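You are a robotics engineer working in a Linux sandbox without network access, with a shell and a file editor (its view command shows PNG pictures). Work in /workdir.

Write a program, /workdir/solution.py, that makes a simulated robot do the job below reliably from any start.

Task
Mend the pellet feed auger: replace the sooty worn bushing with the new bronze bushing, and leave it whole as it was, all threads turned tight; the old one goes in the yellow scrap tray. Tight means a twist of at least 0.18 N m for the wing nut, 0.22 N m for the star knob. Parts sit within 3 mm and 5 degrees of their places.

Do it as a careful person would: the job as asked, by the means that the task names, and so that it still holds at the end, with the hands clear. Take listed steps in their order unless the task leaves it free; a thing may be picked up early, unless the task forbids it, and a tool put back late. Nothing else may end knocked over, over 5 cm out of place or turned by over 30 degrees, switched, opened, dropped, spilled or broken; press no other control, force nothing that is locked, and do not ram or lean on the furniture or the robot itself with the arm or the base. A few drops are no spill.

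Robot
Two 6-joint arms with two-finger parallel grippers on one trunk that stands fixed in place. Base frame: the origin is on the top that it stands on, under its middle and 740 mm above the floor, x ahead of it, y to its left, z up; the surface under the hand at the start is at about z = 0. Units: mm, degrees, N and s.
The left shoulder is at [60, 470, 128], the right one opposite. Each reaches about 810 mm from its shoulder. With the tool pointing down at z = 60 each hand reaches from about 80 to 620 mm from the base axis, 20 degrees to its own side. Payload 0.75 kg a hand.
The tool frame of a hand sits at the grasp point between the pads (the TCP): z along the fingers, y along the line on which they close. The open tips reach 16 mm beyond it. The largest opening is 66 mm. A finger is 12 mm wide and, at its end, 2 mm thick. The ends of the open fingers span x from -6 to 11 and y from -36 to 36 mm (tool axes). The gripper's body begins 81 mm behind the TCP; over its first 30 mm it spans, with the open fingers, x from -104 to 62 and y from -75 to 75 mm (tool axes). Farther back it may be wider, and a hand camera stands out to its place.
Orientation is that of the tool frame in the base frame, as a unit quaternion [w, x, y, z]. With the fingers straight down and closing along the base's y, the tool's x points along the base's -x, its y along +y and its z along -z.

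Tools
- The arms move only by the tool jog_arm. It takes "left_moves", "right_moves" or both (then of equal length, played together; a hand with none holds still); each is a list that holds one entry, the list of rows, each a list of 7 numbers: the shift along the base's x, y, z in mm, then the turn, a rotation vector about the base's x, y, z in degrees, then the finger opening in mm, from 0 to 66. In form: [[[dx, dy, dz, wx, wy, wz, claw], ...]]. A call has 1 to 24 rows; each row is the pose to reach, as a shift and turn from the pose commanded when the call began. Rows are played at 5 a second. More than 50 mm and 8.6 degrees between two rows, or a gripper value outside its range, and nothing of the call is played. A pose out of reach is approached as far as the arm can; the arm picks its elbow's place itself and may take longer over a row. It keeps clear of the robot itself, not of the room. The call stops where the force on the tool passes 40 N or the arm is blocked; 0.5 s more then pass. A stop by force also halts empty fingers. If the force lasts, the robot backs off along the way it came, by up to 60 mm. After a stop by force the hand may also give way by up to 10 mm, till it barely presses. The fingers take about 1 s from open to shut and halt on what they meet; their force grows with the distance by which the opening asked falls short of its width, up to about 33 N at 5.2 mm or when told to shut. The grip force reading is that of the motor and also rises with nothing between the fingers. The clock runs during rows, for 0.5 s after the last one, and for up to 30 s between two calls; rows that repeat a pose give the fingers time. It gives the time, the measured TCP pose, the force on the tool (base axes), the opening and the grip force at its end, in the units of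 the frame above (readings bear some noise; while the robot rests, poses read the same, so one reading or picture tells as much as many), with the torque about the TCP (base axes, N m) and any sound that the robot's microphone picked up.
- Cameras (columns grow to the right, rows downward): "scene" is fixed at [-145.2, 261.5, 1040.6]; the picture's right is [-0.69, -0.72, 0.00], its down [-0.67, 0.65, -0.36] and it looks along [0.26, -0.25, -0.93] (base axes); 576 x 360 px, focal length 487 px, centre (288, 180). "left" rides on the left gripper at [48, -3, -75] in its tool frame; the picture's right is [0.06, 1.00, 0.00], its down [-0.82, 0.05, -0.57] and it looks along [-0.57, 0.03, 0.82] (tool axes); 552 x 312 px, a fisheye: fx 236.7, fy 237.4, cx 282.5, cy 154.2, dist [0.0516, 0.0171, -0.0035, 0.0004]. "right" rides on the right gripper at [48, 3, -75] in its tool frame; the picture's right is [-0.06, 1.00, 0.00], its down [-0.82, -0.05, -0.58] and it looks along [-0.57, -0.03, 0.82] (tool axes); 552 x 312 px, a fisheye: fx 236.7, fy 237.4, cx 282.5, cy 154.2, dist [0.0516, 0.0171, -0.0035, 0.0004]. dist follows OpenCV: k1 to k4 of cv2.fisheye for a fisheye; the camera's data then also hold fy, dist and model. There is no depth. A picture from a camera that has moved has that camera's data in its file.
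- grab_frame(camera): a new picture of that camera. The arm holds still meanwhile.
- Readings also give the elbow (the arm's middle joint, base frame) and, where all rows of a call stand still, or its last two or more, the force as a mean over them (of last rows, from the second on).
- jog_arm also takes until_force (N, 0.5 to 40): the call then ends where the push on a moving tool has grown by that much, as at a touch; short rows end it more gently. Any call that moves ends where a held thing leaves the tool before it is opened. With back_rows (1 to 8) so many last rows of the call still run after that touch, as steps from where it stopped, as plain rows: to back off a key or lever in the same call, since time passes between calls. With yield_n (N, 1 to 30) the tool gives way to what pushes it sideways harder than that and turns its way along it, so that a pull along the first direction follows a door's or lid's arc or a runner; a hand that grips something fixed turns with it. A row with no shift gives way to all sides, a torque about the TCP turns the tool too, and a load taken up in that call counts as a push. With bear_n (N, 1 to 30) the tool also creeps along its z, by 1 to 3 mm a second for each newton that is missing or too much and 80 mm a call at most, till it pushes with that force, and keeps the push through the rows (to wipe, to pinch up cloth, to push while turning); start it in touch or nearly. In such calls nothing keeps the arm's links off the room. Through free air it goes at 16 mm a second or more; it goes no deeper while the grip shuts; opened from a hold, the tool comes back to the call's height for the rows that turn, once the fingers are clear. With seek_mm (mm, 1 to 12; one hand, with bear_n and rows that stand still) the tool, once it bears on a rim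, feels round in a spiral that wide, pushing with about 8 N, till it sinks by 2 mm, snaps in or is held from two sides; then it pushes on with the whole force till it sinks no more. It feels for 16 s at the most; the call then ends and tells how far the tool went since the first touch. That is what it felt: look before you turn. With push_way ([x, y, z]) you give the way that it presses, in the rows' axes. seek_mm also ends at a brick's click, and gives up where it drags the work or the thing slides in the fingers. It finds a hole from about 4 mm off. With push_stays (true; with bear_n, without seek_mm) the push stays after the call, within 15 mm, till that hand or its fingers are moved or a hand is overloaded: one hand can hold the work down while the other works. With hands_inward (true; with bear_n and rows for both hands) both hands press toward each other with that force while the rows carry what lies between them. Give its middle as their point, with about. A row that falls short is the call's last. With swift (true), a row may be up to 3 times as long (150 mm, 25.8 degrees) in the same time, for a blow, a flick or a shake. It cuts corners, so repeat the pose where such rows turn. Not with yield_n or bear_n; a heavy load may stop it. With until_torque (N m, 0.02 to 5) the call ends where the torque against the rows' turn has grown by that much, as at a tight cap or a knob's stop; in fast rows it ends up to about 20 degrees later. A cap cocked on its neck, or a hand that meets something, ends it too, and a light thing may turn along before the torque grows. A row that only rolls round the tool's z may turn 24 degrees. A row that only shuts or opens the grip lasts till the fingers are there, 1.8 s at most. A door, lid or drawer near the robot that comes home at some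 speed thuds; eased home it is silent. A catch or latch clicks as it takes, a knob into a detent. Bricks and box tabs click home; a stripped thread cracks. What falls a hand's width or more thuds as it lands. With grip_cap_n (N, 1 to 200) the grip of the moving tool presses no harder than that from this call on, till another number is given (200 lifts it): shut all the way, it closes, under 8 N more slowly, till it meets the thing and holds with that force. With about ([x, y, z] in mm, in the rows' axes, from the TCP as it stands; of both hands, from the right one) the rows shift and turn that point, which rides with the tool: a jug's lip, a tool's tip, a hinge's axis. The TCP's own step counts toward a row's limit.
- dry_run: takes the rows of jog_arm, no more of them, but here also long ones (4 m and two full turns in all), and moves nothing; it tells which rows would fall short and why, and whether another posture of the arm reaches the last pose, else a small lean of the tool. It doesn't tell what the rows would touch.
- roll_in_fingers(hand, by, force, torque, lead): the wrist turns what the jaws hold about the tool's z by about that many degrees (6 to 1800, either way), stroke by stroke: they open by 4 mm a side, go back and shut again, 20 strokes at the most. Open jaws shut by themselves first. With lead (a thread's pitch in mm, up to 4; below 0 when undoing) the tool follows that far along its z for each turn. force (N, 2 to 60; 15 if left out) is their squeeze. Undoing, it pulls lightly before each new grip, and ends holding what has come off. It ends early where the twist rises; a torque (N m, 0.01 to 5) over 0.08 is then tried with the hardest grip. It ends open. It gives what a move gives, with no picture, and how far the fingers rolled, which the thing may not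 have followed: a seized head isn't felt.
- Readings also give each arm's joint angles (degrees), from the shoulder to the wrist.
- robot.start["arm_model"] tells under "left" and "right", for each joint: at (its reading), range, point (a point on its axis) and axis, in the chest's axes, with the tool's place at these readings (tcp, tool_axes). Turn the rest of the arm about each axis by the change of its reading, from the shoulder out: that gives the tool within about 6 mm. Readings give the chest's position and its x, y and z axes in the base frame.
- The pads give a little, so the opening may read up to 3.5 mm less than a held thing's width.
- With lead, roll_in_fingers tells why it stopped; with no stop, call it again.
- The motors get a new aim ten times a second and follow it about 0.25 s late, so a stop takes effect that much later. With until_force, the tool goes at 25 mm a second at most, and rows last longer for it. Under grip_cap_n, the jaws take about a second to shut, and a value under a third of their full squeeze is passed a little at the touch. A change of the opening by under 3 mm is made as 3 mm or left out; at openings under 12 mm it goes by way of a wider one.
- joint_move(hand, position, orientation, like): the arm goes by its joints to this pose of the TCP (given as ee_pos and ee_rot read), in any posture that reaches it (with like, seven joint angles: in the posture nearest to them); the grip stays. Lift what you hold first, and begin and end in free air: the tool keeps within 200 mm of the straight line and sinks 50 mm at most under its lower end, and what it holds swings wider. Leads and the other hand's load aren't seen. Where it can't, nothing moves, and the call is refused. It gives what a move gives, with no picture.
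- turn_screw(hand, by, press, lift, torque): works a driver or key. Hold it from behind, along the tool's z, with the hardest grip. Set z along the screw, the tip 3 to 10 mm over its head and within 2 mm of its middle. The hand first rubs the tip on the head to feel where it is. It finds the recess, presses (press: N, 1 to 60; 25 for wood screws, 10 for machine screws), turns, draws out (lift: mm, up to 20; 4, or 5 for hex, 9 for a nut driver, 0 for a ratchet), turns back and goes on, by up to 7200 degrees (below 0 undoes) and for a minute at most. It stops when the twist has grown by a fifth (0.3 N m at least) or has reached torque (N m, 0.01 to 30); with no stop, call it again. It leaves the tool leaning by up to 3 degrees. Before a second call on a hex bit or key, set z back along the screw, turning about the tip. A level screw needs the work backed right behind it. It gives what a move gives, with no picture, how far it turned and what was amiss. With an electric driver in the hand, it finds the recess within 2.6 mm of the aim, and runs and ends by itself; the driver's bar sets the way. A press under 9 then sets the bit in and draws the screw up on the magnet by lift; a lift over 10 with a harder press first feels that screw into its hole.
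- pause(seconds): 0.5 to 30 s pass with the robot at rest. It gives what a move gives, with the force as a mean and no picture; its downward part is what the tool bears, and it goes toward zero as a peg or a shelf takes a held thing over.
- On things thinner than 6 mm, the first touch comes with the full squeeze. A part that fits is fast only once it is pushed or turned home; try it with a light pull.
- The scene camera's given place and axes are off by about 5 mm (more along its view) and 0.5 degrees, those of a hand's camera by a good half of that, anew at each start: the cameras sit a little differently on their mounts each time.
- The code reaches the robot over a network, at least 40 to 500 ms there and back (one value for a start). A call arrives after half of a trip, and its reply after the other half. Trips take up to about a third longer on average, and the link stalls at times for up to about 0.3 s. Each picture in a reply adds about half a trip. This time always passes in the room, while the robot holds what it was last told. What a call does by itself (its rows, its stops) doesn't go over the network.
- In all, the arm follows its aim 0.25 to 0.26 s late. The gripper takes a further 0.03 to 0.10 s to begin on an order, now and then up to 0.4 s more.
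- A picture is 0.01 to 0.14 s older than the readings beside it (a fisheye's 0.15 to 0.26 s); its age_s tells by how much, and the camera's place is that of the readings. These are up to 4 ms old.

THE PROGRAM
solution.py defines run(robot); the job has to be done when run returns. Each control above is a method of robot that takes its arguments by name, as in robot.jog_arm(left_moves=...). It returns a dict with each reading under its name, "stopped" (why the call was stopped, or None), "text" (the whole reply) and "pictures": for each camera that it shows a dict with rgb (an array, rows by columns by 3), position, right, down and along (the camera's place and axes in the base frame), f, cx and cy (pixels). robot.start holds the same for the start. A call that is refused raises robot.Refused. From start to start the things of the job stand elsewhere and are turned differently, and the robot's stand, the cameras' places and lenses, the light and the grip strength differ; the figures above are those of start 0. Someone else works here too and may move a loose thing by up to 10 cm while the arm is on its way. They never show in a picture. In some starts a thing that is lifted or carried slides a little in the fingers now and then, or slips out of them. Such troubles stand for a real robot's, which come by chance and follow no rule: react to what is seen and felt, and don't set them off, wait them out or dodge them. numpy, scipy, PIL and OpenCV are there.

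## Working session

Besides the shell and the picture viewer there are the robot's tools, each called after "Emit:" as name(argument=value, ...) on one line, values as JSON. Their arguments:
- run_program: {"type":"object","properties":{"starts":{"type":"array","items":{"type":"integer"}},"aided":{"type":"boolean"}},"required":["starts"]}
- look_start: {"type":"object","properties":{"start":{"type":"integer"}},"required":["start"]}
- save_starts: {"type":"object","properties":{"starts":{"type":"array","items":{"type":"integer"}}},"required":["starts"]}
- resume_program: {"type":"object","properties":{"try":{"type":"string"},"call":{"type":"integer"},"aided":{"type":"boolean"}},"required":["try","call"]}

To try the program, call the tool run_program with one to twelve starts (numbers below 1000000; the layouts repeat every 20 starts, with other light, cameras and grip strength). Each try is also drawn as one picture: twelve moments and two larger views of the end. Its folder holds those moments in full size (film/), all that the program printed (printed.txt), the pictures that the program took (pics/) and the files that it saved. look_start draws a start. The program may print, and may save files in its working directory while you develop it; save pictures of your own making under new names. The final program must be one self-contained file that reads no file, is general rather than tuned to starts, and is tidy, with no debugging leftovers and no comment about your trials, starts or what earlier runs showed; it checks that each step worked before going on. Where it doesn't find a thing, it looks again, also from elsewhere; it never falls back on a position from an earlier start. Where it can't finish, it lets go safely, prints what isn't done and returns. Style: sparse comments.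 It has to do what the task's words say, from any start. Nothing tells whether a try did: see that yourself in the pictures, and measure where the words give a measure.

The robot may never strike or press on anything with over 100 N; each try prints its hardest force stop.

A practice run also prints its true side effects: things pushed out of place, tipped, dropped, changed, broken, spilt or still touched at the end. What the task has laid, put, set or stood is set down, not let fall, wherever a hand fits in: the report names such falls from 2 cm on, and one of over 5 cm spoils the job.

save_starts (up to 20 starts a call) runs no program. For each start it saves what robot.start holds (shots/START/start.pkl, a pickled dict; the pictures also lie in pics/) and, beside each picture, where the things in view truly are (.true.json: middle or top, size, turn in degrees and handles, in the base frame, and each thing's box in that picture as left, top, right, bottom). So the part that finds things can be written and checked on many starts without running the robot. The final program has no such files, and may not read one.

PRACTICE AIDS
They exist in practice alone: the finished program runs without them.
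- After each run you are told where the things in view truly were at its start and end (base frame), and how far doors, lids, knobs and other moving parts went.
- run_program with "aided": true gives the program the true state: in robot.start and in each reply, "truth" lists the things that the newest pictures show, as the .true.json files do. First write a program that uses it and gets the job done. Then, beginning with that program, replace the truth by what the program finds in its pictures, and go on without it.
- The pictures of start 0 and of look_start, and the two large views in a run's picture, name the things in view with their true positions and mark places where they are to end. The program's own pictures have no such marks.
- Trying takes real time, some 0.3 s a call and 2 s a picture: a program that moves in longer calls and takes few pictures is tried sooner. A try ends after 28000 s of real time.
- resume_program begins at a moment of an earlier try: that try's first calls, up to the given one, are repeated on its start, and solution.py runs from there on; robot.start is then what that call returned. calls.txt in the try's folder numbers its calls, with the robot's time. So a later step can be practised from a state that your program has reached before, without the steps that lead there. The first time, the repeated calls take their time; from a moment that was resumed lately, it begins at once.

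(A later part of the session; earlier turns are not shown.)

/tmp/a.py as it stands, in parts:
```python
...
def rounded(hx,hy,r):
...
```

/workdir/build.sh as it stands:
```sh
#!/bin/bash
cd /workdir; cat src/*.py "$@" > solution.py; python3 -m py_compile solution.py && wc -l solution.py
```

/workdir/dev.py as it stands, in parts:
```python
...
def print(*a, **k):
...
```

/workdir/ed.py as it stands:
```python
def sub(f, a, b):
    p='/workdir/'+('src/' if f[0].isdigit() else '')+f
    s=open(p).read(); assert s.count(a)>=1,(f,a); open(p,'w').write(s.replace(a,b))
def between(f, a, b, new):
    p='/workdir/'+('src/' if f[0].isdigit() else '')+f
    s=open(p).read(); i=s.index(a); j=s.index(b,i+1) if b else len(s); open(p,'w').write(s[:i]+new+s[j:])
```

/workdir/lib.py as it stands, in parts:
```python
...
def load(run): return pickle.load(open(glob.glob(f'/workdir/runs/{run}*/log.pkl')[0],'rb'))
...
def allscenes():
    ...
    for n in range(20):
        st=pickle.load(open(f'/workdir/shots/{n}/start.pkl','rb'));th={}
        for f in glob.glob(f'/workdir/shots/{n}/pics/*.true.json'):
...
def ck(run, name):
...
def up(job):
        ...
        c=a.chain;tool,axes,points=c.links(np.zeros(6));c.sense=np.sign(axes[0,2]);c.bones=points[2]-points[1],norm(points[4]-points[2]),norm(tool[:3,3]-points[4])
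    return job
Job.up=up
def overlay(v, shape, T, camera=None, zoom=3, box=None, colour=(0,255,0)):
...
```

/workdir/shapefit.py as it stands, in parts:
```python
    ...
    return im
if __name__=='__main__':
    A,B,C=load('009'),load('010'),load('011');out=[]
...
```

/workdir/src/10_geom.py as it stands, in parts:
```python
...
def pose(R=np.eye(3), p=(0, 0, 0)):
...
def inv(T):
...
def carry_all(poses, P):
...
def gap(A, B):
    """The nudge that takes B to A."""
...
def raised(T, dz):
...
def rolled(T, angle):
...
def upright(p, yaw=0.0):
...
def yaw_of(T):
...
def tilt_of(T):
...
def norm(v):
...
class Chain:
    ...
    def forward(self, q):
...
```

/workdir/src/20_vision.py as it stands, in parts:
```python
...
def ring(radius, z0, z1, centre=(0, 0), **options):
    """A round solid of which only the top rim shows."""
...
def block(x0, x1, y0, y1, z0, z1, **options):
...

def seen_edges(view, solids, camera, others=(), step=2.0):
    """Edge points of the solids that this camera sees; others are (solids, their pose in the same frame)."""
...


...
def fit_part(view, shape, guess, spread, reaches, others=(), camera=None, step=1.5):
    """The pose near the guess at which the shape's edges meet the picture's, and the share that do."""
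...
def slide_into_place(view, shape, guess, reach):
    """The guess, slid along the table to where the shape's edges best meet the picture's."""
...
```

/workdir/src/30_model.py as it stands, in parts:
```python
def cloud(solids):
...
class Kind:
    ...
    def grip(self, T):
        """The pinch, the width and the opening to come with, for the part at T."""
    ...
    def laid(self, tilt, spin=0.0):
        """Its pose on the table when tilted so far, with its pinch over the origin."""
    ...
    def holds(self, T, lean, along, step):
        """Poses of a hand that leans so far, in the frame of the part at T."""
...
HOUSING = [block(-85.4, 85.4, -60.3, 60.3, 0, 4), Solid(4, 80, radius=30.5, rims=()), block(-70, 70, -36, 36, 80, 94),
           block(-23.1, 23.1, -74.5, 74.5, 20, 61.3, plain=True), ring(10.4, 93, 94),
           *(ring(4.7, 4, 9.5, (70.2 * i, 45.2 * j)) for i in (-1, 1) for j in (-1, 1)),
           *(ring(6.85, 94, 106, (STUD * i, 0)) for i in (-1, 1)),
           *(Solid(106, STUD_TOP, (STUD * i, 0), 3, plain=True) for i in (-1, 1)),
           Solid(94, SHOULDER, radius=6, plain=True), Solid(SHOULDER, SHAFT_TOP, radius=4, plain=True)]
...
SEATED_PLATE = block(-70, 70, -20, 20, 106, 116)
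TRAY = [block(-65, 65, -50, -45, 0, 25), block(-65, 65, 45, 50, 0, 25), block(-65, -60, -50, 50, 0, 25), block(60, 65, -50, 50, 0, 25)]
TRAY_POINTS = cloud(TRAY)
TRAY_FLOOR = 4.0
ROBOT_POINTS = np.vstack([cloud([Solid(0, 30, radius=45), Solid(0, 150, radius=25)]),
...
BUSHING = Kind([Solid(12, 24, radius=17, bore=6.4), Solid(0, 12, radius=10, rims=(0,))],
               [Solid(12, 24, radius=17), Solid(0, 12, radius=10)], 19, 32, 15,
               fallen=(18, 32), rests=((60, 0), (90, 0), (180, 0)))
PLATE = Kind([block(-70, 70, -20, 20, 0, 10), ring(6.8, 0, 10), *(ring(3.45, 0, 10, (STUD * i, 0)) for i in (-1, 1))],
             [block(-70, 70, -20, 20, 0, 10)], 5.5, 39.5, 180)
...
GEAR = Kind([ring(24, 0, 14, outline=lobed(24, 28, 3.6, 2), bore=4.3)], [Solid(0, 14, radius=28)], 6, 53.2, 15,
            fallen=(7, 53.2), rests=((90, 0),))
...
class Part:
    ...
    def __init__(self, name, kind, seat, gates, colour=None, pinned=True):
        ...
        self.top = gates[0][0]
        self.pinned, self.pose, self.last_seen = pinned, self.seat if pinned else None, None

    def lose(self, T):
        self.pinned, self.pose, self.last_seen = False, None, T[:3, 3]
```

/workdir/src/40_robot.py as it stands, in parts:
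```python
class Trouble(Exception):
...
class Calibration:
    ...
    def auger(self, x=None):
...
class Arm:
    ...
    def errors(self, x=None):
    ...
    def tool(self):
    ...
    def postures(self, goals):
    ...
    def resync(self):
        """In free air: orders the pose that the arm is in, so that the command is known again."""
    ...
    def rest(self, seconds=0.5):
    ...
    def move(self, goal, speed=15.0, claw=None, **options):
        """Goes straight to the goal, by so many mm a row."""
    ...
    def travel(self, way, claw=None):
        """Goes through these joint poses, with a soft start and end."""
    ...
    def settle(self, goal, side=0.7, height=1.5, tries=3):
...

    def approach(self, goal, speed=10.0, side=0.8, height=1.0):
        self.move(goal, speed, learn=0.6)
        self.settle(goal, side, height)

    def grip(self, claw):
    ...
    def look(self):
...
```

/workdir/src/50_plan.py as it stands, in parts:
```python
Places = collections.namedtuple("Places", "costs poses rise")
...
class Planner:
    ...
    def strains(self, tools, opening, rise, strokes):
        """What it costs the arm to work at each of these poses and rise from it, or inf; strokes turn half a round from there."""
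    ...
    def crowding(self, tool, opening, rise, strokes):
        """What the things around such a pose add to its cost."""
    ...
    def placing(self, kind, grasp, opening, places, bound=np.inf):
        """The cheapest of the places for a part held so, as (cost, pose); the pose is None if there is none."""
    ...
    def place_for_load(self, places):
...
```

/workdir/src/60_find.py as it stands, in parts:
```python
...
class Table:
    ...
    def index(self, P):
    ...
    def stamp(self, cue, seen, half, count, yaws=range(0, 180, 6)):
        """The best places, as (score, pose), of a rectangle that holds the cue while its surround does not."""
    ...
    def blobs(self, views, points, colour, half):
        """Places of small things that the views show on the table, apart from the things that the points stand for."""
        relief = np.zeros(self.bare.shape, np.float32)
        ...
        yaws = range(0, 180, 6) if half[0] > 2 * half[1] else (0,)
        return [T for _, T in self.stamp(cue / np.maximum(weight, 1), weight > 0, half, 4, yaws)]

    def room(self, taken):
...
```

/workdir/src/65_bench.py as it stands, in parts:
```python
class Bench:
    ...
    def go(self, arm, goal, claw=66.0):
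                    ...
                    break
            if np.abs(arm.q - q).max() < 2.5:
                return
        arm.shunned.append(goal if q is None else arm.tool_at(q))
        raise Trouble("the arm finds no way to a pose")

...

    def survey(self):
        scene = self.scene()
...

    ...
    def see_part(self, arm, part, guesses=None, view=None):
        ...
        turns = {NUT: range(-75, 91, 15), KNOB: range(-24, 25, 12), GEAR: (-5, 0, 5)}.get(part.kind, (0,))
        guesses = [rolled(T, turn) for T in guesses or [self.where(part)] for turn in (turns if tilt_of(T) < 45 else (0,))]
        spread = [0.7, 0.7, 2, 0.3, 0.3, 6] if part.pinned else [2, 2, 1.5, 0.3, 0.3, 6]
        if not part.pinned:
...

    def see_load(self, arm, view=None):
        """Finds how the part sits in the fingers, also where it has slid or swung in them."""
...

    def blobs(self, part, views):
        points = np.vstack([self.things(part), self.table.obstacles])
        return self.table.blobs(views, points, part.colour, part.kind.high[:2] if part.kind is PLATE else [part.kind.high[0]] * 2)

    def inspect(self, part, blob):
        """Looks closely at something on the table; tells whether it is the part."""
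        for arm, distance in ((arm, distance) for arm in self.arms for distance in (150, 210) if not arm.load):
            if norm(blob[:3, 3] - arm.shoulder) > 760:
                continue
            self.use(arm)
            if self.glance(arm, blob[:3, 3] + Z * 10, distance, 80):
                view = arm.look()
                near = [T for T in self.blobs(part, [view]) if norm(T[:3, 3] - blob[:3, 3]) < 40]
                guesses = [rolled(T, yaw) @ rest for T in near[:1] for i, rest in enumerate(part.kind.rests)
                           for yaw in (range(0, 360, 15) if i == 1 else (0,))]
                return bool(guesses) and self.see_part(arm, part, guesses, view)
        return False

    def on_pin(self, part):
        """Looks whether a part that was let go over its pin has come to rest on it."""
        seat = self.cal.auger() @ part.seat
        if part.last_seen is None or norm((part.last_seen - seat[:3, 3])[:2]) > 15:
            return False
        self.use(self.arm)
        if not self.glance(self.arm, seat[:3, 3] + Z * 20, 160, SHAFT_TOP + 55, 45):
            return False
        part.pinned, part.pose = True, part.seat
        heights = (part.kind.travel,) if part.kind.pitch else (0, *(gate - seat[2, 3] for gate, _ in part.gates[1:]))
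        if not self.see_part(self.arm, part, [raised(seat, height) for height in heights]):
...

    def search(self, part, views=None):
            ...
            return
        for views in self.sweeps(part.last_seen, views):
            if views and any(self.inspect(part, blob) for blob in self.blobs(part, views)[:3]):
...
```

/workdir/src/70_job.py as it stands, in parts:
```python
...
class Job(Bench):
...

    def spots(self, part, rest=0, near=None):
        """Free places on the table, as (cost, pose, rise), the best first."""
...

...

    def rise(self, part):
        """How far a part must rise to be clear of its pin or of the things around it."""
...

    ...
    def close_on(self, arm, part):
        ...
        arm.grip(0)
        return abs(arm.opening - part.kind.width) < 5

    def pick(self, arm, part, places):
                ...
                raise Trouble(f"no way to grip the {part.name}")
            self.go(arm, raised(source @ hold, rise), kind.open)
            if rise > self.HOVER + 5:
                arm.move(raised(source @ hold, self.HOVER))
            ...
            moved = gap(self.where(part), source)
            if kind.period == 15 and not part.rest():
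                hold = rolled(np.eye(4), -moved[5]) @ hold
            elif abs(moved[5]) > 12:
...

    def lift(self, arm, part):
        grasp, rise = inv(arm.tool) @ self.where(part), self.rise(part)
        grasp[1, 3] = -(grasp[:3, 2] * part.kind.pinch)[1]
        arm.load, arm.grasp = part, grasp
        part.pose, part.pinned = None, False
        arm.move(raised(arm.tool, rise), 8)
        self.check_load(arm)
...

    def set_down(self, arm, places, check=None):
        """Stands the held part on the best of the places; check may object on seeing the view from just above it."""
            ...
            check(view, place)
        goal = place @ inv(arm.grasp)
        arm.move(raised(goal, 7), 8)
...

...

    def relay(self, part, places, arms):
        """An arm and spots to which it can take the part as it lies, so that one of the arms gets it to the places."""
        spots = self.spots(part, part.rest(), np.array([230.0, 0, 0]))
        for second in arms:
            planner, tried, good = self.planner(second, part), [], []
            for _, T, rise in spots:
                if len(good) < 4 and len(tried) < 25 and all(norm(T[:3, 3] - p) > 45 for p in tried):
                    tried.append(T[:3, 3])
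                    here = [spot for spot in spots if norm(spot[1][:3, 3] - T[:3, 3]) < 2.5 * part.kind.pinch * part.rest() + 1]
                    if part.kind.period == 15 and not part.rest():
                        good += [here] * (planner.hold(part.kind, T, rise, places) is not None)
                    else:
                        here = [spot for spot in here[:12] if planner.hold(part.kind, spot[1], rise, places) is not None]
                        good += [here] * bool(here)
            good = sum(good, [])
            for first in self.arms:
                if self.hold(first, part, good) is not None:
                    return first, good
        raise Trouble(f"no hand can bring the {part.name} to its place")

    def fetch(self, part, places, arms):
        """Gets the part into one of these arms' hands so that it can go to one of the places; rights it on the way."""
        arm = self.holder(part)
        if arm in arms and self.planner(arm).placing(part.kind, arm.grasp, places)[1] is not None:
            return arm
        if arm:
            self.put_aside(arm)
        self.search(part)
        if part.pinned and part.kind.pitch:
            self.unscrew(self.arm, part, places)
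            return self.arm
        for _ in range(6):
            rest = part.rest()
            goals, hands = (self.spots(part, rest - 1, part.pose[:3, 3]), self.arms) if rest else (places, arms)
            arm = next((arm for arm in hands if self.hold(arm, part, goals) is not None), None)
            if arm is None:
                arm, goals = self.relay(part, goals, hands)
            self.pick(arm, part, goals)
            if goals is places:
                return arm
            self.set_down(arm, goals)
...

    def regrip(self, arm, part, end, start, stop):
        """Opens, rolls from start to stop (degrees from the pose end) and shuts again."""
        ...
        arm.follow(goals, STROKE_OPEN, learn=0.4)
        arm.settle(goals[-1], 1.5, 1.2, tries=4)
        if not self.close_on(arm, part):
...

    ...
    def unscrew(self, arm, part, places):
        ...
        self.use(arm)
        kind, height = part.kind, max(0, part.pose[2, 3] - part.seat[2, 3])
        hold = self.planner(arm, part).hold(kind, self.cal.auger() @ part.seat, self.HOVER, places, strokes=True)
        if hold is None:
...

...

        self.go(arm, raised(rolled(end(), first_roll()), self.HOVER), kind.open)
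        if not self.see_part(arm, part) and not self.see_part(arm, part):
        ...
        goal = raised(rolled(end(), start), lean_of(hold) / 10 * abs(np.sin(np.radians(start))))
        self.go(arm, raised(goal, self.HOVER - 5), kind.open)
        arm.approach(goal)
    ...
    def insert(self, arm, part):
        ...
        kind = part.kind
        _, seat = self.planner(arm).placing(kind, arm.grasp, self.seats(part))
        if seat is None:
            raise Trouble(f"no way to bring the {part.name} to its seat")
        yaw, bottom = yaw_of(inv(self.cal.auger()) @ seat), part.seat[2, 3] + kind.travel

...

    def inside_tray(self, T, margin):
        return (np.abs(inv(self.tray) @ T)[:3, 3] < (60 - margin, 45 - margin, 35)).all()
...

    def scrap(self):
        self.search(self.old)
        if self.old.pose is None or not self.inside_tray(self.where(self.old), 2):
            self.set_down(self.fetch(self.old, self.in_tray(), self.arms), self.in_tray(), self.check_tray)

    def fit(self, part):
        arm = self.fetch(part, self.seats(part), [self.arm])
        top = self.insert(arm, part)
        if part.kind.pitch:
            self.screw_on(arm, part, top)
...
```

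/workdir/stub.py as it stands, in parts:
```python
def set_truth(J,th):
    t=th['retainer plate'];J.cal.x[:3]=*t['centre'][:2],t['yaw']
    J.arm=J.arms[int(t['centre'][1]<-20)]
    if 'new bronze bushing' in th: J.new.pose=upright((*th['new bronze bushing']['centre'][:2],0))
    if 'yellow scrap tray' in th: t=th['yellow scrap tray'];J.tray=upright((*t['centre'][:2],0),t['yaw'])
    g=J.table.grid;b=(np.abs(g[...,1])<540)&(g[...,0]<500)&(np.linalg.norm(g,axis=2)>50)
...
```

View /tmp/m.png

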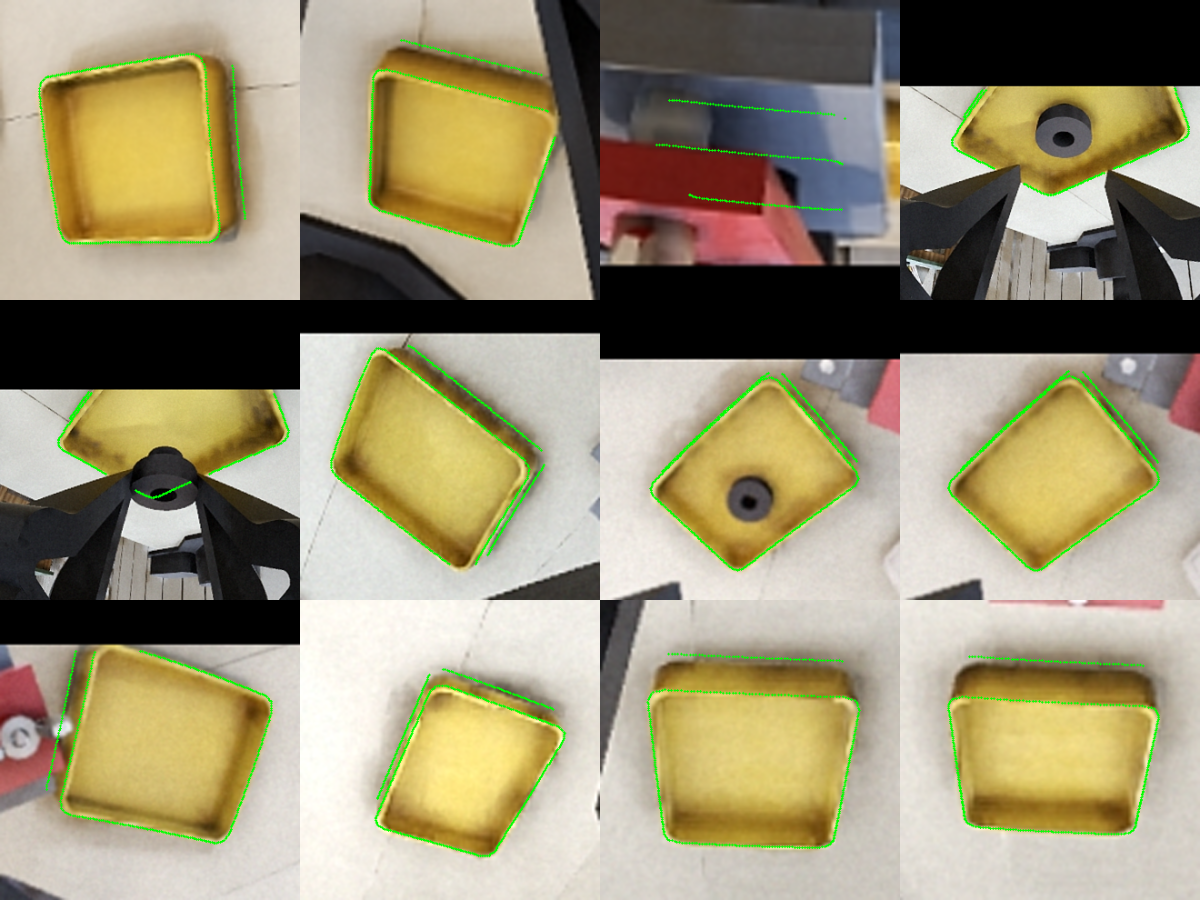

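```bash
cd /workdir && cat > /tmp/e.py <<'E'
from ed import *
sub('20_vision.py','''def seen_edges(''','''def rounded(x, y, radius):
    a = np.radians([0, 45, 90])
    corner = np.c_[x - radius + radius * np.cos(a), y - radius + radius * np.sin(a)]
    return np.vstack([corner, corner[::-1] * (-1, 1), -corner, corner[::-1] * (1, -1)])


def seen_edges(''')
between('30_model.py','TRAY = [','TRAY_FLOOR','''TRAY = [ring(None, 0, 25, outline=rounded(64.5, 49.5, 8))]
TRAY_POINTS = cloud([block(-65, 65, -50, -45, 0, 25), block(-65, 65, 45, 50, 0, 25),
                     block(-65, -60, -50, 50, 0, 25), block(60, 65, -50, 50, 0, 25)])
''')
sub('30_model.py','''self.seat if pinned else None, None
''','''self.seat if pinned else None, None
        self.lifted_at = 0.0

    def tilt(self):
        """How it lies, or lay before it was lifted."""
        return self.lifted_at if self.pose is None else tilt_of(self.pose)
''')
sub('40_robot.py','''    def approach(self, goal, speed=10.0, side=0.8, height=1.0):
        self.move(goal, speed, learn=0.6)
        self.settle(goal, side, height)
''','''    def arrive(self, goal, side=0.8, height=1.0):
        """As settle, for a pose that nothing should keep the hand from."""
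        self.settle(goal, side, height, 4)
        e = gap(goal, self.tool)
        if norm(e[:2]) > 3.5 or abs(e[2]) > 4.5:
            self.adrift = True
            raise Trouble("the fingers are held up")

    def approach(self, goal):
        self.move(goal, 10, learn=0.6)
        self.arrive(goal)
''')
sub('70_job.py','arm.settle(goals[-1], 1.5, 1.2, tries=4)','arm.arrive(goals[-1], 1.5, 1.2)')
sub('65_bench.py','''            if np.abs(arm.q - q).max() < 2.5:
                return
''','''            if np.abs(arm.q - q).max() < 2.5:
                return
            arm.adrift = True
''')
sub('60_find.py','''        return [T for _, T in self.stamp(cue / np.maximum(weight, 1), weight > 0, half, 4, yaws)]
''','''        return self.stamp(cue / np.maximum(weight, 1), weight > 0, half, 10, yaws)

    def bareness(self, p):
        return cv2.blur(self.bare.astype(np.float32), (11, 11))[self.index(p)]
''')
sub('60_find.py','"""Places of small things that the views show on the table, apart','"""Small things on the table, as (score, pose), apart')
between('65_bench.py','        spread = [0.7, 0.7, 2, 0.3','    def see_load(','''        spread = [0.7, 0.7, 2, 0.3, 0.3, 6] if part.pinned else [2, 2, 1.5, 0.01, 0.01, 6]
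        if not part.pinned:
            guesses += [slide_into_place(view, part.kind.edges, T, 24) for T in guesses]
        T, share = self.match(view, part, guesses, spread, others=[(HOUSING, self.cal.auger()), *self.hiders(arm, part)])
        if share < 0.55:
            return False
        local = inv(self.cal.auger()) @ T
        part.pose = upright((*part.seat[:2, 3], local[2, 3]), yaw_of(local)) if part.pinned else T
        return True

''')
sub('65_bench.py','if tilt_of(T) < 45 else','if tilt_of(T) < 30 else')
between('65_bench.py','    def blobs(self','    def on_pin(','''    def blobs(self, part, views):
        """Where the views show something that may be the part, the likeliest first."""
        def likelihood(score, p):
            near = 1 if part.last_seen is None else 1 / (1 + norm((p - part.last_seen)[:2]) / 200)
            return score * near * (1 if part.colour else 0.3 + self.table.bareness(p))

        points, high = np.vstack([self.things(part), self.table.obstacles]), part.kind.high
        found = self.table.blobs(views, points, part.colour, high[:2] if part.kind is PLATE else high[[0, 0]])
        return [T for score, T in sorted(found, key=lambda blob: -likelihood(blob[0], blob[1][:3, 3]))]

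    def rests(self, kind, T):
        """All the ways in which a part may lie there."""
        return [rolled(T, yaw) @ kind.laid(tilt, spin) for tilt, spin in kind.rests
                for yaw in {0: (0,), 180: range(0, kind.period, 15)}.get(tilt, range(0, 360, 15))]

    def inspect(self, part, blob):
        """Looks closely at something on the table; tells whether it is the part."""
        for arm, distance in ((arm, distance) for arm in self.arms for distance in (150, 210) if not arm.load):
            if norm(blob[:3, 3] - arm.shoulder) > 760:
                continue
            self.use(arm)
            if self.glance(arm, blob[:3, 3] + Z * 10, distance, 80):
                view = arm.look()
                near = [T for T in self.blobs(part, [view]) if norm(T[:3, 3] - blob[:3, 3]) < 40]
                return bool(near) and self.see_part(arm, part, self.rests(part.kind, near[0]), view)
        return False

''')
between('65_bench.py','        for views in self.sweeps(part.last_seen',None,'''        tried = []
        for views in self.sweeps(part.last_seen, views):
            for blob in self.blobs(part, views)[:3] if views else ():
                if sum(norm(blob[:3, 3] - p) < 25 for p in tried) < 2:
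                    tried.append(blob[:3, 3])
                    if self.inspect(part, blob):
                        return
        raise Trouble(f"the {part.name} is not to be found")


''')
sub('65_bench.py','''    def survey(self):''','''    def see_tray(self, arm):
        """Corrects the tray's place from just above it, or seeks it if it has gone."""
        view = arm.look()
        T, share = fit_part(view, TRAY, slide_into_place(view, TRAY, self.tray, 24), np.diag(np.square([6, 6, 2, 0.3, 0.3, 4])),
                            (9, 7, 5, 4, 3, 2, 2), self.hiders(arm), step=3)
        if share < 0.55:
            self.find_tray()
            raise Trouble("the tray is not where it was")
        self.tray = upright(T[:3, 3] * (1, 1, 0), yaw_of(T))

    def survey(self):''')
between('70_job.py','    def spots(','    def rise(','''    def spots(self, part, tilt=0.0, near=None):
        """Free places on the table for the part, tilted so far."""
        room, cells = self.table.room(self.things(part)), self.table.cells(20)
        near = self.cal.auger()[:3, 3] + (30, 190 * self.arm.side, 0) if near is None else near
        half, end = (20, 50) if part.kind is PLATE else (part.kind.high[0], 0)
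        tall = self.table.obstacles[self.table.obstacles[:, 2] > 160] * (1, 1, 0)
        cells = cells[room(cells) > half + 25]
        costs = [norm(p - near) / 120 + (130 - np.linalg.norm(tall - p, axis=1).min(initial=130)) / 30 for p in cells]
        poses = np.reshape([upright(p, yaw) for p in cells for yaw in range(0, 360, 30)], (-1, 4, 4))
        free = room(carry_all(poses, np.outer((-end, 0, end), X))).min(1) - half
        costs = np.repeat(costs, 12) + np.maximum(0, 50 - free) / 12
        best = [i for i in np.argsort(costs) if free[i] > 25][:2400]
        return Places(costs[best], poses[best] @ part.kind.laid(tilt), self.HOVER)

    def seats(self, part):
        seat, rise = self.cal.auger() @ part.seat, part.top + 12 - part.seat[2, 3]
        turns = np.arange(0, 360, 180 if part.kind is PLATE else 15)
        return Places(3.0 * (part.kind in (GEAR, PLATE)) * (turns > 0), np.array([rolled(seat, turn) for turn in turns]), max(self.HOVER, rise))

    def in_tray(self):
        poses = np.array([upright((x, y, TRAY_FLOOR), yaw) for x in range(-36, 37, 12) for y in range(-20, 21, 10) for yaw in range(0, 360, 15)])
        return Places(np.linalg.norm(poses[:, :2, 3], axis=1) / 40, self.tray @ poses @ BUSHING.laid(self.old.tilt()), self.HOVER + 10)

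''')
sub('70_job.py','''        return abs(arm.opening - part.kind.width) < 5''','''        return abs(arm.opening - part.kind.grip(part.pose)[1]) < 5''')
sub('70_job.py','''            self.go(arm, raised(source @ hold, rise), kind.open)
''','''            self.go(arm, raised(source @ hold, rise), kind.grip(source)[2])
''')
sub('70_job.py','if kind.period == 15 and not part.rest():\n                hold','if kind.period == 15 and part.tilt() < 30:\n                hold')
sub('70_job.py','''        grasp[1, 3] = -(grasp[:3, 2] * part.kind.pinch)[1]
        arm.load, arm.grasp = part, grasp
        part.pose, part.pinned = None, False
''','''        grasp[1, 3] = -grasp[1, 2] * part.kind.grip(part.pose)[0]
        arm.load, arm.grasp = part, grasp
        part.lifted_at, part.pose, part.pinned = part.tilt(), None, False
''')
between('70_job.py','    def set_down(','        goal = place @ inv(arm.grasp)','''    def hover(self, arm, places):
        """Takes the held part to just above the best of the places, which it gives."""
        place = self.planner(arm).place_for_load(places)
        if place is None:
            raise Trouble(f"no place for the {arm.load.name}")
        self.go(arm, raised(place @ inv(arm.grasp), places.rise))
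        return place

    def set_down(self, arm, places):
        part, place = arm.load, self.hover(arm, places)
        self.see_load(arm)
''')
between('70_job.py','    def relay(','    def regrip(','''    def relay(self, part, places, arms):
        """An arm and spots to which it can take the part as it lies, so that one of the arms gets it to the places."""
        spots = self.spots(part, part.tilt(), np.array([230.0, 0, 0]))
        middles = carry_all(spots.poses, [Z * part.kind.grip(part.pose)[0]])[:, 0]
        for second in arms:
            planner, untried, good = self.planner(second, part), np.ones(len(middles), bool), []
            while untried.any() and len(good) < 24:
                distance = np.linalg.norm(middles - middles[untried.argmax()], axis=1)
                untried &= distance > 45
                here = np.flatnonzero(distance < 1)
                if part.kind.period == 15 and part.tilt() % 179 < 1:
                    good += list(here) * (planner.hold(part.kind, spots.poses[here[0]], spots.rise, places) is not None)
                else:
                    good += [i for i in here if planner.hold(part.kind, spots.poses[i], spots.rise, places) is not None]
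            good = Places(spots.costs[good], spots.poses[good], spots.rise)
            for first in self.arms:
                if self.hold(first, part, good) is not None:
                    return first, good
        raise Trouble(f"no hand can bring the {part.name} to its place")

    def fetch(self, part, places, arms):
        """Gets the part into one of these arms' hands so that it can go to one of the places; rights it on the way."""
        arm = self.holder(part)
        if arm in arms and self.planner(arm).place_for_load(places) is not None:
            return arm
        if arm:
            self.put_aside(arm)
        self.search(part)
        if part.pinned and part.kind.pitch:
            self.unscrew(self.arm, part, places)
            return self.arm
        for _ in range(6):
            goals, hands = places, arms
            if part.tilt() > tilt_of(places.poses[0]) + 30:
                goals, hands = self.spots(part, 90 * (part.tilt() > 150), part.pose[:3, 3]), self.arms
            arm = next((arm for arm in hands if self.hold(arm, part, goals) is not None), None)
            if arm is None:
                arm, goals = self.relay(part, goals, hands)
            self.pick(arm, part, goals)
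            if goals is places:
                return arm
            self.set_down(arm, goals)
        raise Trouble(f"the {part.name} cannot be set upright")

    def put_aside(self, arm):
        """Sets the held part down, upright if the hand can."""
        part = arm.load
        near = None if arm is self.arm else arm.tool[:3, 3] * (1, 1, 0)
        for tilt in (0, part.tilt(), 90):
            spots = self.spots(part, tilt, near)
            if self.planner(arm).place_for_load(spots) is not None:
                break
        self.set_down(arm, spots)

''')
sub('70_job.py','self.HOVER), kind.open)','self.HOVER), opening)')
sub('70_job.py','self.HOVER - 5), kind.open)','self.HOVER - 5), opening)')
sub('70_job.py','''        kind, height = part.kind, max(0, part.pose[2, 3] - part.seat[2, 3])
''','''        kind, height, opening = part.kind, max(0, part.pose[2, 3] - part.seat[2, 3]), part.kind.grip(part.pose)[2]
''')
between('70_job.py','        _, seat = self.planner(arm).placing(kind','        yaw, bottom =','''        seat = self.planner(arm).place_for_load(self.seats(part))
        if seat is None:
            raise Trouble(f"no way to bring the {part.name} to its seat")
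''')
between('70_job.py','    def inside_tray(','    def fit(self','''    def scrap(self):
        self.search(self.old)
        if self.old.pose is None or (np.abs(inv(self.tray) @ self.where(self.old))[:3, 3] > (60, 45, 35)).any():
            arm = self.fetch(self.old, self.in_tray(), self.arms)
            self.hover(arm, self.in_tray())
            self.see_tray(arm)
            self.set_down(arm, self.in_tray())

''')
E
python3 - <<'E'
import sys;sys.path.insert(0,'/workdir');exec(open('/tmp/e.py').read())
E
grep -n "kind.open\|\.rest()\|hold_on\|\.cost(" src/*.py; cat > plansim.py <<'E'
# offline check of the planner on all layouts, using the true places
from lib import *
import time
def things(n):
    th=json.load(open(f'/workdir/shots/{n}/pics/000_scene.true.json'))['things']
    for c in ('left','right'):
        for t in json.load(open(f'/workdir/shots/{n}/pics/000_{c}.true.json'))['things']:
            if t['name'] not in [u['name'] for u in th]: th.append(t)
    return {t['name']:t for t in th}
exec(open('/workdir/stub.py').read().replace('J.arm=J.arms[int(t[\'centre\'][1]<-20)]','J.arms.sort(key=lambda a:norm(a.shoulder-t["centre"]))'))
class R:
    Refused=Exception
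def desc(W): return '%.0f/%.0f'%(yaw_of(W),np.degrees(np.arcsin(W[2,0]))*-1)
def world(n):
    r=R();r.start=pickle.load(open(f'shots/{n}/start.pkl','rb'));J=Job(r);th=things(n)
    if n==1: th['yellow scrap tray']=dict(centre=[120,180,0],yaw=90)
    if n==14: th['yellow scrap tray']=dict(centre=[166,-105,0],yaw=0)
    set_truth(J,th);log=[]
    def pick(arm,part,places):
        h=J.hold(arm,part,places);log.append(arm.name[0]+desc(J.where(part)@h));arm.load,arm.grasp=part,inv(h);arm.opening=part.kind.grip(part.pose)[1]
        part.lifted_at,part.pose,part.pinned=part.tilt(),None,False
    def unscrew(arm,part,places):
        h=J.planner(arm,part).hold(part.kind,J.where(part),35,places,True);log.append(desc(J.where(part)@h));arm.load,arm.grasp=part,inv(upright((0,0,0),-yaw_of(h))@h);arm.opening=part.kind.width
        part.pose,part.pinned=None,False
    def set_down(arm,places):
        T=J.planner(arm).place_for_load(places);log.append('>%d,%d %s;'%(*T[:2,3],desc(T@inv(arm.grasp))));arm.load.pose=T;arm.load=None
    def fit(part):
        arm=J.fetch(part,J.seats(part),[J.arm]);set_down(arm,J.seats(part));part.pose=inv(J.cal.auger())@part.pose;part.pinned=True
    J.pick,J.unscrew,J.set_down,J.fit=pick,unscrew,set_down,fit;J.hover=J.see_tray=lambda *a:None
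    return J,log
if __name__=='__main__':
  for n in map(int,sys.argv[1:]):
    J,log=world(n);t0=time.time()
    for what,step,args in J.steps()[1:-1]:
        if args and args[0] is J.new and J.new.pose is None: continue
        try: step(*args)
        except Exception as e: log.append('FAIL %s %r'%(what,e));break
    print(n,'%.0fs'%(time.time()-t0),*log)
E
python3 plansim.py $(seq 0 19) | cut -c1-420
```

```text
src/40_robot.py:226:        self.rest()
0 9s 15/-12 >140,280 -90/-12; l45/-24 >60,220 15/-24; 15/-12 >200,340 -90/-12; -0/-18 >240,460 30/-18; l90/-30 >380,480 -0/-30; l75/-42 >140,-218 60/-42; l75/-12 >135,60 15/-12; l-0/-30 >135,60 90/-30; l30/-18 >135,5 15/-18; l-90/-12 >135,115 15/-12; l15/-24 >135,60 45/-24; l-90/-12 >135,60 15/-12;
1 3s 165/12 >160,-280 180/12; r-45/-18 >220,-360 45/-18; 135/12 >240,-260 60/12; 165/18 >260,-180 60/18; FAIL take off the retainer plate ValueError('matmul: Input operand 1 does not have enough dimensions (has 0, gufunc core with signature (n?,k),(k,m?)->(n?,m?) requires 1)')
2 11s -45/-0 >320,300 -30/-0; l-45/-0 >320,400 -15/-0; -30/-0 >240,320 -30/-0; -45/-0 >180,260 -120/-0; l-90/-0 >300,480 -0/-0; l-120/-24 >280,-144 90/-24; l-15/-6 >285,110 -60/-6; l-0/-0 >285,110 -90/-0; l-120/-0 >285,55 -45/-0; l-30/-0 >285,165 -30/-0; l-15/-0 >285,110 -45/-0; l-30/-0 >285,110 -45/-0;
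3 10s -45/-0 >320,300 -30/-0; l-45/-0 >320,400 -15/-0; -30/-0 >240,320 -30/-0; -45/-0 >400,340 30/-0; l-90/-0 >140,240 -90/-0; l-120/-24 >280,-144 90/-24; l165/-0 >285,110 -60/-0; l-90/-0 >285,110 -90/-0; l30/-0 >285,55 -45/-0; l-30/-0 >285,165 -30/-0; l-15/-0 >285,110 -45/-0; l-30/-0 >285,110 -45/-0;
4 15s -45/-0 >220,280 0/-0; l-45/-6 >120,280 -75/-6; -30/-0 >260,360 180/-0; -45/-0 >220,-40 -120/-0; l-90/-12 >340,-60 180/-12; l-120/-24 >280,-144 90/-24; l-75/-0 >285,110 -60/-0; l180/-12 >285,110 -90/-12; l-120/-0 >285,55 -45/-0; l180/-0 >285,165 -30/-0; l-75/-6 >285,110 -45/-6; l-0/-0 >285,110 -45/-0;
5 10s -45/-0 >300,300 90/-0; l-45/-0 >280,400 -15/-0; -30/-0 >220,280 0/-0; -45/-0 >160,220 -120/-0; l-90/-0 >280,480 -0/-0; l-60/-0 >227,-61 -85/-0; l-165/12 >285,110 -45/12; l-0/-0 >285,110 -90/-0; l-120/-0 >285,55 -45/-0; l-0/-0 >285,165 -30/-0; l-15/-0 >285,110 -45/-0; l90/-0 >285,110 -45/-0;
6 13s -45/-0 >220,280 0/-0; l-60/-0 >320,460 -0/-0; -30/-0 >160,220 -120/-0; -45/-0 >260,360 -90/-0; l-90/-0 >120,280 -120/-0; l-120/-24 >280,-144 90/-24; l-165/6 >285,110 -45/6; l60/-6 >285,110 90/-6; l-90/-0 >285,55 -45/-0; l-120/-0 >285,165 -30/-0; l-0/-0 >285,110 -60/-0; l-0/-0 >285,110 -45/-0;
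7 11s -45/-0 >280,300 0/-0; l-45/-0 >300,400 -15/-0; -30/-0 >200,280 0/-0; -45/-0 >140,220 -90/-0; l-90/-0 >380,480 -0/-0; l-60/-12 >184,-97 42/-12; l-165/-12 >285,110 -60/-12; l-0/-0 >285,110 -90/-0; l-90/-0 >285,55 -45/-0; l-0/-0 >285,165 -30/-0; l-15/-0 >285,110 -45/-0; l-0/-0 >285,110 -45/-0;
8 10s -60/-0 >220,280 -30/-0; l-75/-0 >260,360 -15/-0; -45/-0 >300,260 90/-0; -45/-0 >120,260 120/-0; l-90/-0 >280,460 -0/-0; l-60/-24 >180,-156 60/-24; l-60/-0 >185,110 -75/-0; l-0/-0 >185,110 -90/-0; l120/-0 >185,55 -60/-0; l90/-0 >185,165 -45/-0; l-15/-0 >185,110 -75/-0; l-30/-0 >185,110 -60/-0;
9 9s -60/-0 >220,280 -30/-0; l-60/-0 >280,360 -30/-0; -45/-0 >300,260 0/-0; -60/-0 >320,180 -90/-0; l-90/-0 >300,460 -0/-0; l-60/-24 >180,-156 60/-24; l60/-12 >185,110 -60/-12; l-0/-0 >185,110 -90/-0; l-90/-0 >185,55 -60/-0; l-0/-0 >185,165 -45/-0; l-30/-0 >185,110 -60/-0; l-30/-0 >185,110 -60/-0;
10 8s -45/-0 >320,240 -30/-0; l-60/-0 >400,180 -60/-0; -45/-0 >240,220 -60/-0; 90/-6 >260,300 -30/-6; l-90/-0 >380,320 -30/-0; l-0/24 >155,-151 -131/24; l-15/-0 >285,10 -60/-0; l-30/-0 >285,10 -90/-0; l-30/-6 >285,-45 90/-6; l-60/-0 >285,65 -45/-0; l-60/-0 >285,10 -60/-0; l-30/-0 >285,10 -45/-0;
11 14s -45/-0 >220,300 -30/-0; l-75/-0 >260,400 -15/-0; -45/-0 >140,280 0/-0; -60/-0 >300,480 60/-0; l-90/-0 >280,-60 -30/-0; l-60/-24 >180,-156 60/-24; l-15/-18 >185,110 -60/-18; l-30/-0 >185,110 -90/-0; l60/-0 >185,55 -60/-0; l-0/-0 >185,165 -45/-0; l-15/-0 >185,110 -75/-0; l-30/-0 >185,110 -60/-0;
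12 10s -0/-12 >140,280 -90/-12; l45/-18 >60,240 15/-18; -0/-12 >200,240 180/-12; 15/-18 >160,340 -90/-18; l90/-36 >380,480 -0/-36; l75/-42 >140,-218 60/-42; l90/-12 >135,60 15/-12; l-0/-36 >135,60 90/-36; l-90/-18 >135,5 15/-18; l180/-12 >135,115 15/-12; l15/-18 >135,60 45/-18; l-90/-12 >135,60 15/-12;
13 10s -45/-0 >320,300 -30/-0; l-45/-0 >320,400 -15/-0; -30/-0 >240,320 -30/-0; -45/-0 >180,260 -120/-0; l-90/-0 >420,400 90/-0; l-120/-24 >280,-144 90/-24; l-0/-0 >285,110 -60/-0; l90/-0 >285,110 -90/-0; l-120/-0 >285,55 -45/-0; l-30/-0 >285,165 -30/-0; l-15/-0 >285,110 -45/-0; l-30/-0 >285,110 -45/-0;
14 13s -45/-0 >260,260 -90/-0; l-60/-0 >160,260 -60/-0; -45/-0 >280,340 -30/-0; -60/-0 >340,400 -0/-0; l-90/-0 >420,420 -90/-0; l-45/12 >178,-115 -120/12; l90/-36 >235,60 75/-36; l-90/-0 >235,60 -90/-0; l-0/-0 >235,5 -60/-0; l-30/-0 >235,115 -45/-0; l-60/-0 >235,60 -60/-0; l-90/-0 >235,60 -45/-0;
15 9s -60/-0 >220,280 -30/-0; l-60/-0 >280,360 -30/-0; -45/-0 >300,260 -30/-0; -60/-0 >320,180 -90/-0; l-90/-0 >300,460 -0/-0; l-60/-24 >180,-156 60/-24; l-90/-0 >185,110 -75/-0; l-0/-0 >185,110 -90/-0; l-90/-0 >185,55 -60/-0; l-30/-0 >185,165 -45/-0; l-30/-0 >185,110 -60/-0; l-30/-0 >185,110 -60/-0;
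16 12s -45/-0 >220,280 0/-0; l-60/-0 >300,440 -0/-0; -30/-0 >160,220 -120/-0; -45/-0 >400,460 0/-0; l-90/-0 >240,360 180/-0; l-120/-24 >280,-144 90/-24; l-15/-30 >285,110 -120/-30; l180/-0 >285,110 -90/-0; l-0/-0 >285,55 -45/-0; l-120/-0 >285,165 -30/-0; l-0/-0 >285,110 -60/-0; l-0/-0 >285,110 -45/-0;
17 12s -60/-0 >200,280 -0/-0; l-60/-0 >300,460 -0/-0; -30/-0 >120,260 120/-0; -60/-0 >400,460 -0/-0; l-90/-0 >240,380 120/-0; l-60/-18 >180,-144 60/-18; l-165/-24 >185,110 -60/-24; l120/6 >185,110 -90/6; l-0/-0 >185,55 -60/-0; l120/-0 >185,165 -45/-0; l-0/-0 >185,110 -60/-0; l-0/-0 >185,110 -60/-0;
18 11s -45/-0 >320,300 -30/-0; l-45/-0 >320,400 -15/-0; -30/-0 >240,320 -30/-0; -45/-0 >420,400 0/-0; l-90/-0 >140,240 -90/-0; l-120/-30 >280,-168 120/-30; l-90/-0 >285,110 -60/-0; l-90/-0 >285,110 -90/-0; l-0/-0 >285,55 -45/-0; l-30/-0 >285,165 -30/-0; l-15/-0 >285,110 -45/-0; l-30/-0 >285,110 -45/-0;
19 10s -60/-0 >220,280 -30/-0; l-60/-0 >280,360 -30/-0; -45/-0 >300,260 60/-0; -60/-0 >380,360 -0/-0; l-90/-0 >300,460 -0/-0; l-60/-24 >180,-156 60/-24; l75/-0 >185,110 -75/-0; l-0/-0 >185,110 -90/-0; l-0/-0 >185,55 -60/-0; l60/-0 >185,165 -45/-0; l-30/-0 >185,110 -60/-0; l-30/-0 >185,110 -60/-0;
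```

```bash
cd /workdir && python3 - <<'E'
from ed import *
between('plansim.py','def world(n):','    def pick(','''def world(n):
    if isinstance(n,str): J=ck(n,'ck_1')
    else:
        r=R();r.start=pickle.load(open(f'shots/{n}/start.pkl','rb'));J=Job(r);th=things(n)
        if n==1: th['yellow scrap tray']=dict(centre=[120,180,0],yaw=90)
        if n==14: th['yellow scrap tray']=dict(centre=[166,-105,0],yaw=0)
        set_truth(J,th)
    log=[]
''')
sub('plansim.py','for n in map(int,sys.argv[1:]):','for n in [a if "_" in a else int(a) for a in sys.argv[1:]]:')
sub('plansim.py',"h=J.hold(arm,part,places);","h=J.hold(arm,part,places);assert h is not None;")
sub('lib.py',"    return job\n","    for p in job.parts: p.lifted_at=getattr(p,'lifted_at',0.)\n    return job\n")
E
python3 plansim.py 025_start41 026_start61 026_start56 026_start54 | cut -c1-420
cat > /tmp/a.py <<'E'
from plansim import *
J,log=world(1)
for what,step,args in J.steps()[1:5]: step(*args)
P=J.planner(J.arm,J.plate);src=J.where(J.plate);sp=J.spots(J.plate);print(len(sp.poses))
for lean in range(-42,43,6):
    h=PLATE.holds(src,lean,0,180);print(lean,P.strains(src@h,59.5,68,False),[P.crowding(t,59.5,68,False) for t in src@h],P.placing(PLATE,inv(h[0]),59.5,sp)[0],J.arm.postures(src@h).round())
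E
cp /tmp/a.py t_a.py; python3 t_a.py | tr -d '\n' | sed 's/\]\]/]]\n/g' | cut -c1-220
```

```text
025_start41 3s 135/18 >160,-300 -90/18; r-45/-18 >240,-240 45/-18; 150/12 >240,-340 -60/12; -180/24 >80,-280 180/24; FAIL take off the retainer plate AssertionError()
026_start61 3s 164/18 >140,-280 180/18; r-31/-18 >220,-340 30/-18; 164/12 >220,-240 60/12; 179/24 >300,-280 60/24; FAIL take off the retainer plate AssertionError()
026_start56 10s -44/-0 >240,300 -0/-0; l-59/-0 >280,400 -30/-0; -44/-0 >360,460 -0/-0; -29/-0 >180,240 -120/-0; l-89/-0 >460,480 -60/-0; l-119/-24 >295,-140 91/-24; l-15/-24 >295,114 -119/-24; l-60/-0 >295,114 -89/-0; l-120/-0 >295,169 -29/-0; l-0/-0 >296,59 -44/-0; l-30/-0 >295,114 -59/-0; l-0/-0 >295,114 -44/-0;
026_start54 16s -61/-0 >260,260 -30/-0; l-76/-0 >160,240 -75/-0; -61/-0 >280,340 -30/-0; -46/-0 >360,360 -30/-0; l-91/-0 >320,440 -0/-0; l-61/30 >148,-132 -121/30; l85/-36 >227,51 84/-36; l-0/-0 >227,51 -91/-0; l-30/-0 >229,106 -46/-0; l-30/-0 >226,-3 -61/-0; l-75/-0 >227,51 -76/-0; l-30/-0 >227,51 -61/-0;
2400-42 [inf inf] [np.float64(0.11427000535111276), np.float64(0.281552656940828)] 1.7967825370377306 [[ 76. -17. 139.  30.  19. -40.] [ 84.  33.  71.  -5. 117. 173.]]
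-36 [inf inf] [np.float64(0.19370868778185657), np.float64(0.24999999999999828)] 1.670521125722596 [[ 77. -15. 134.  18.  26. -27.] [ 84.  29.  76.  -4. 111. 173.]]
-30 [inf inf] [np.float64(0.2536464116087629), np.float64(0.2536464116087647)] 1.6506768063589798 [[ 78. -13. 130.  11.  34. -20.] [ 83.  25.  81.  -3. 105. 173.]]
-24 [inf inf] [np.float64(0.17480478256961623), np.float64(0.11548902212106255)] 1.6293597492814107 [[ 79. -10. 125.   7.  42. -16.] [ 83.  20.  85.  -3.  98. 173.]]
-18 [inf inf] [np.float64(0.0987263913761694), np.float64(0.1728308178278531)] 1.6080891780908704 [[ 79.  -7. 120.   4.  49. -13.] [ 83.  16.  90.  -2.  91. 173.]]
-12 [inf inf] [np.float64(0.06569191243065303), np.float64(0.06569191243065303)] 1.5884784481168472 [[ 80.  -3. 115.   2.  56. -11.] [ 82.  12.  95.  -2.  85. 173.]]
-6 [inf inf] [0.0, 0.0] 1.5715563116779472 [[ 81.   0. 110.   1.  64. -10.] [ 82.   8. 100.  -1.  78. 172.]]
0 [inf inf] [0.0, 0.0] 1.5575865504438693 [[ 81.   4. 105.   0.  71.  -9.] [ 81.   4. 105.   0.  71. 171.]]
6 [inf inf] [0.0, 0.0] 1.5463598092885986 [[ 82.   8. 100.  -1.  78.  -8.] [ 81.   0. 110.   1.  64. 170.]]
12 [inf inf] [0.0, 0.0] 1.5374509304503916 [[ 82.  12.  95.  -2.  85.  -7.] [ 80.  -3. 115.   2.  56. 169.]]
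18 [inf inf] [0.0, 0.0] 1.5303964451939331 [[ 83.  16.  90.  -2.  91.  -7.] [ 79.  -7. 120.   4.  49. 167.]]
24 [inf inf] [np.float64(0.24999999999999994), 0.0] 1.5248094395945964 [[ 83.  20.  85.  -3.  98.  -7.] [ 79. -10. 125.   7.  42. 164.]]
30 [inf inf] [np.float64(0.24999999999999994), 0.0] 1.5203872911194432 [[ 83.  25.  81.  -3. 105.  -7.] [ 78. -13. 130.  11.  34. 160.]]
36 [inf inf] [np.float64(0.24999999999999994), 0.0] 1.5574284701853354 [[ 84.  29.  76.  -4. 111.  -7.] [ 77. -15. 134.  18.  26. 153.]]
42 [inf inf] [np.float64(0.24999999999999994), 0.0] inf [[ 84.  33.  71.  -5. 117.  -7.] [ 76. -17. 139.  30.  19. 140.]]
```

```bash
cd /workdir && grep -A12 "STEP 5" runs/025_start41/trace.txt | cut -c1-170; cat > t_a.py <<'E'
from plansim import *
for run in ('025_start41','026_start61'):
    M=pickle.load(open(f'runs/{run}/moves.pkl','rb'));print(run,max(m[3][0] for m in M))
J=ck('025_start41','ck_5');print(J.cal.x[:3],J.arm.errors()[:6],J.arm.name)
src=J.where(J.plate);P=J.planner(J.arm,J.plate)
for al in (0,35,-35):
  for lean in (-42,-24,0,24,42):
    h=PLATE.holds(src,lean,al,180);print(al,lean,P.strains(src@h,59.5,68,False),J.arm.postures(src@h).round()[:,[0,1,4,5]].ravel())
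E
python3 t_a.py
```

```text
351 591s STEP 5 take off the retainer plate
352 602s ! jog_arm ['hardest press of base, trunk or arm so far: 51 N']
352 602s     mv [  65.7 -275.5  134.9] y-165 t16 err [ 1.1  1.  -0.8 -0.  -0.5  0. ] op 59.20 F [-0.8  1.5 -5.4] tw -0.06
353 604s ! jog_arm ['hardest press of base, trunk or arm so far: 51 N']
353 604s     mv [ 112.3 -151.4  190.6] y90 t42 err [-1.8 -0.9 -0.6 -0.3  0.4  0.1] op 59.20 F [1.9 6.  2. ] tw -0.06
354 605s ! jog_arm ['hardest press of base, trunk or arm so far: 51 N']
354 605s     mv [ 113.8 -151.3  159.1] y90 t42 err [-0.3 -0.7  0.9 -0.1  0.5 -0.1] op 59.20 F [-1.2  1.2  4.8] tw 0.11
355 607s ! pause ['hardest press of base, trunk or arm so far: 51 N']
356 607s   pic 56 auger True 0.90 249 corr [-0.9 -0.2 -0.9  0.   0.1  0.1] at [ 113.9 -151.4  157.7] y90 t42
356 607s   pic 56 part retainer plate [ 114.  -106.6  106.1] y90 t0 moved [ 0.1  1.1  0.1 -0.3 -0.1 -0.1] n 1 share 0.99 [([115.0, -110.0, 111.0], 90.0, 0)]
357 608s ! jog_arm ['hardest press of base, trunk or arm so far: 51 N']
357 608s     mv [ 113.2 -151.   123.1] y90 t42 err [-0.7 -0.2 -0.2 -0.2  0.2  0.2] op 59.20 F [1.8 0.  4.5] tw 0.11
358 610s ! jog_arm ['hardest press of base, trunk or arm so far: 51 N']
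025_start41 75.22961471620779
026_start61 74.80214029678822
[ 114.   -107.5    90.18] [-0.64 -0.02 -0.01  2.45  0.31  0.81] right
0 -42 [inf inf] [ 77. -16.  18. -41.  85.  34. 117. 173.]
0 -24 [inf inf] [ 80.  -9.  40. -16.  84.  21.  97. 173.]
0 0 [inf inf] [ 82.   5.  70.  -9.  82.   5.  70. 171.]
0 24 [inf inf] [ 84.  21.  97.  -7.  80.  -9.  40. 164.]
0 42 [inf inf] [ 85.  34. 117.  -7.  77. -16.  18. 139.]
35 -42 [inf inf] [ 79.  -9.  17. -37.  85.  42. 123. 172.]
35 -24 [inf inf] [ 81.  -3.  41. -14.  84.  28. 102. 173.]
35 0 [inf inf] [ 83.  11.  72.  -9.  83.  11.  72. 171.]
35 24 [inf inf] [ 84.  28. 102.  -7.  81.  -3.  41. 166.]
35 42 [inf inf] [ 85.  42. 123.  -8.  79.  -9.  17. 143.]
-35 -42 [inf inf] [ 75. -23.  20. -45.  84.  27. 112. 172.]
-35 -24 [inf inf] [ 78. -15.  41. -18.  83.  15.  94. 172.]
-35 0 [inf inf] [ 81.  -1.  68. -10.  81.  -1.  68. 170.]
-35 24 [inf inf] [ 83.  15.  94.  -8.  78. -15.  41. 162.]
-35 42 [inf inf] [ 84.  27. 112.  -8.  75. -23.  20. 135.]
```

```bash
cd /workdir && cat > exp_body.py <<'E'
import re
def run(robot):
    J=Job(robot);a=J.arms[1];a.calibrated=True
    a.travel([np.array([60.,0,80,0,90,0])]);a.resync()
    here=a.chain.forward(a.q+a.lag)
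    for q1,q2 in ((-15,125),(-5,110),(5,100),(15,90),(25,80),(35,70),(5,70),(-15,90)):
      for q3,q4 in ((0,75),(0,110),(40,75),(-40,75)):
        s=''
        for q0 in (74,76,78,80,82,85,88):
            G=a.chain.forward(np.array([q0,q1,q2,q3,q4,0.]))
            t=robot.dry_run(right_moves=[[[float(v) for v in (*gap(G,here),52)]]])['text']
            s+='.' if 'every' in t else 'B' if 'body' in t else 'O' if 'other arm' in t else '?'
            if s[-1]!='.': last=t
        print(q1,q2,q3,q4,s,G[:3,3].round(),end=' | ')
      print()
    print(last)
E
./build.sh exp_body.py
```

```text
1809 solution.py
```

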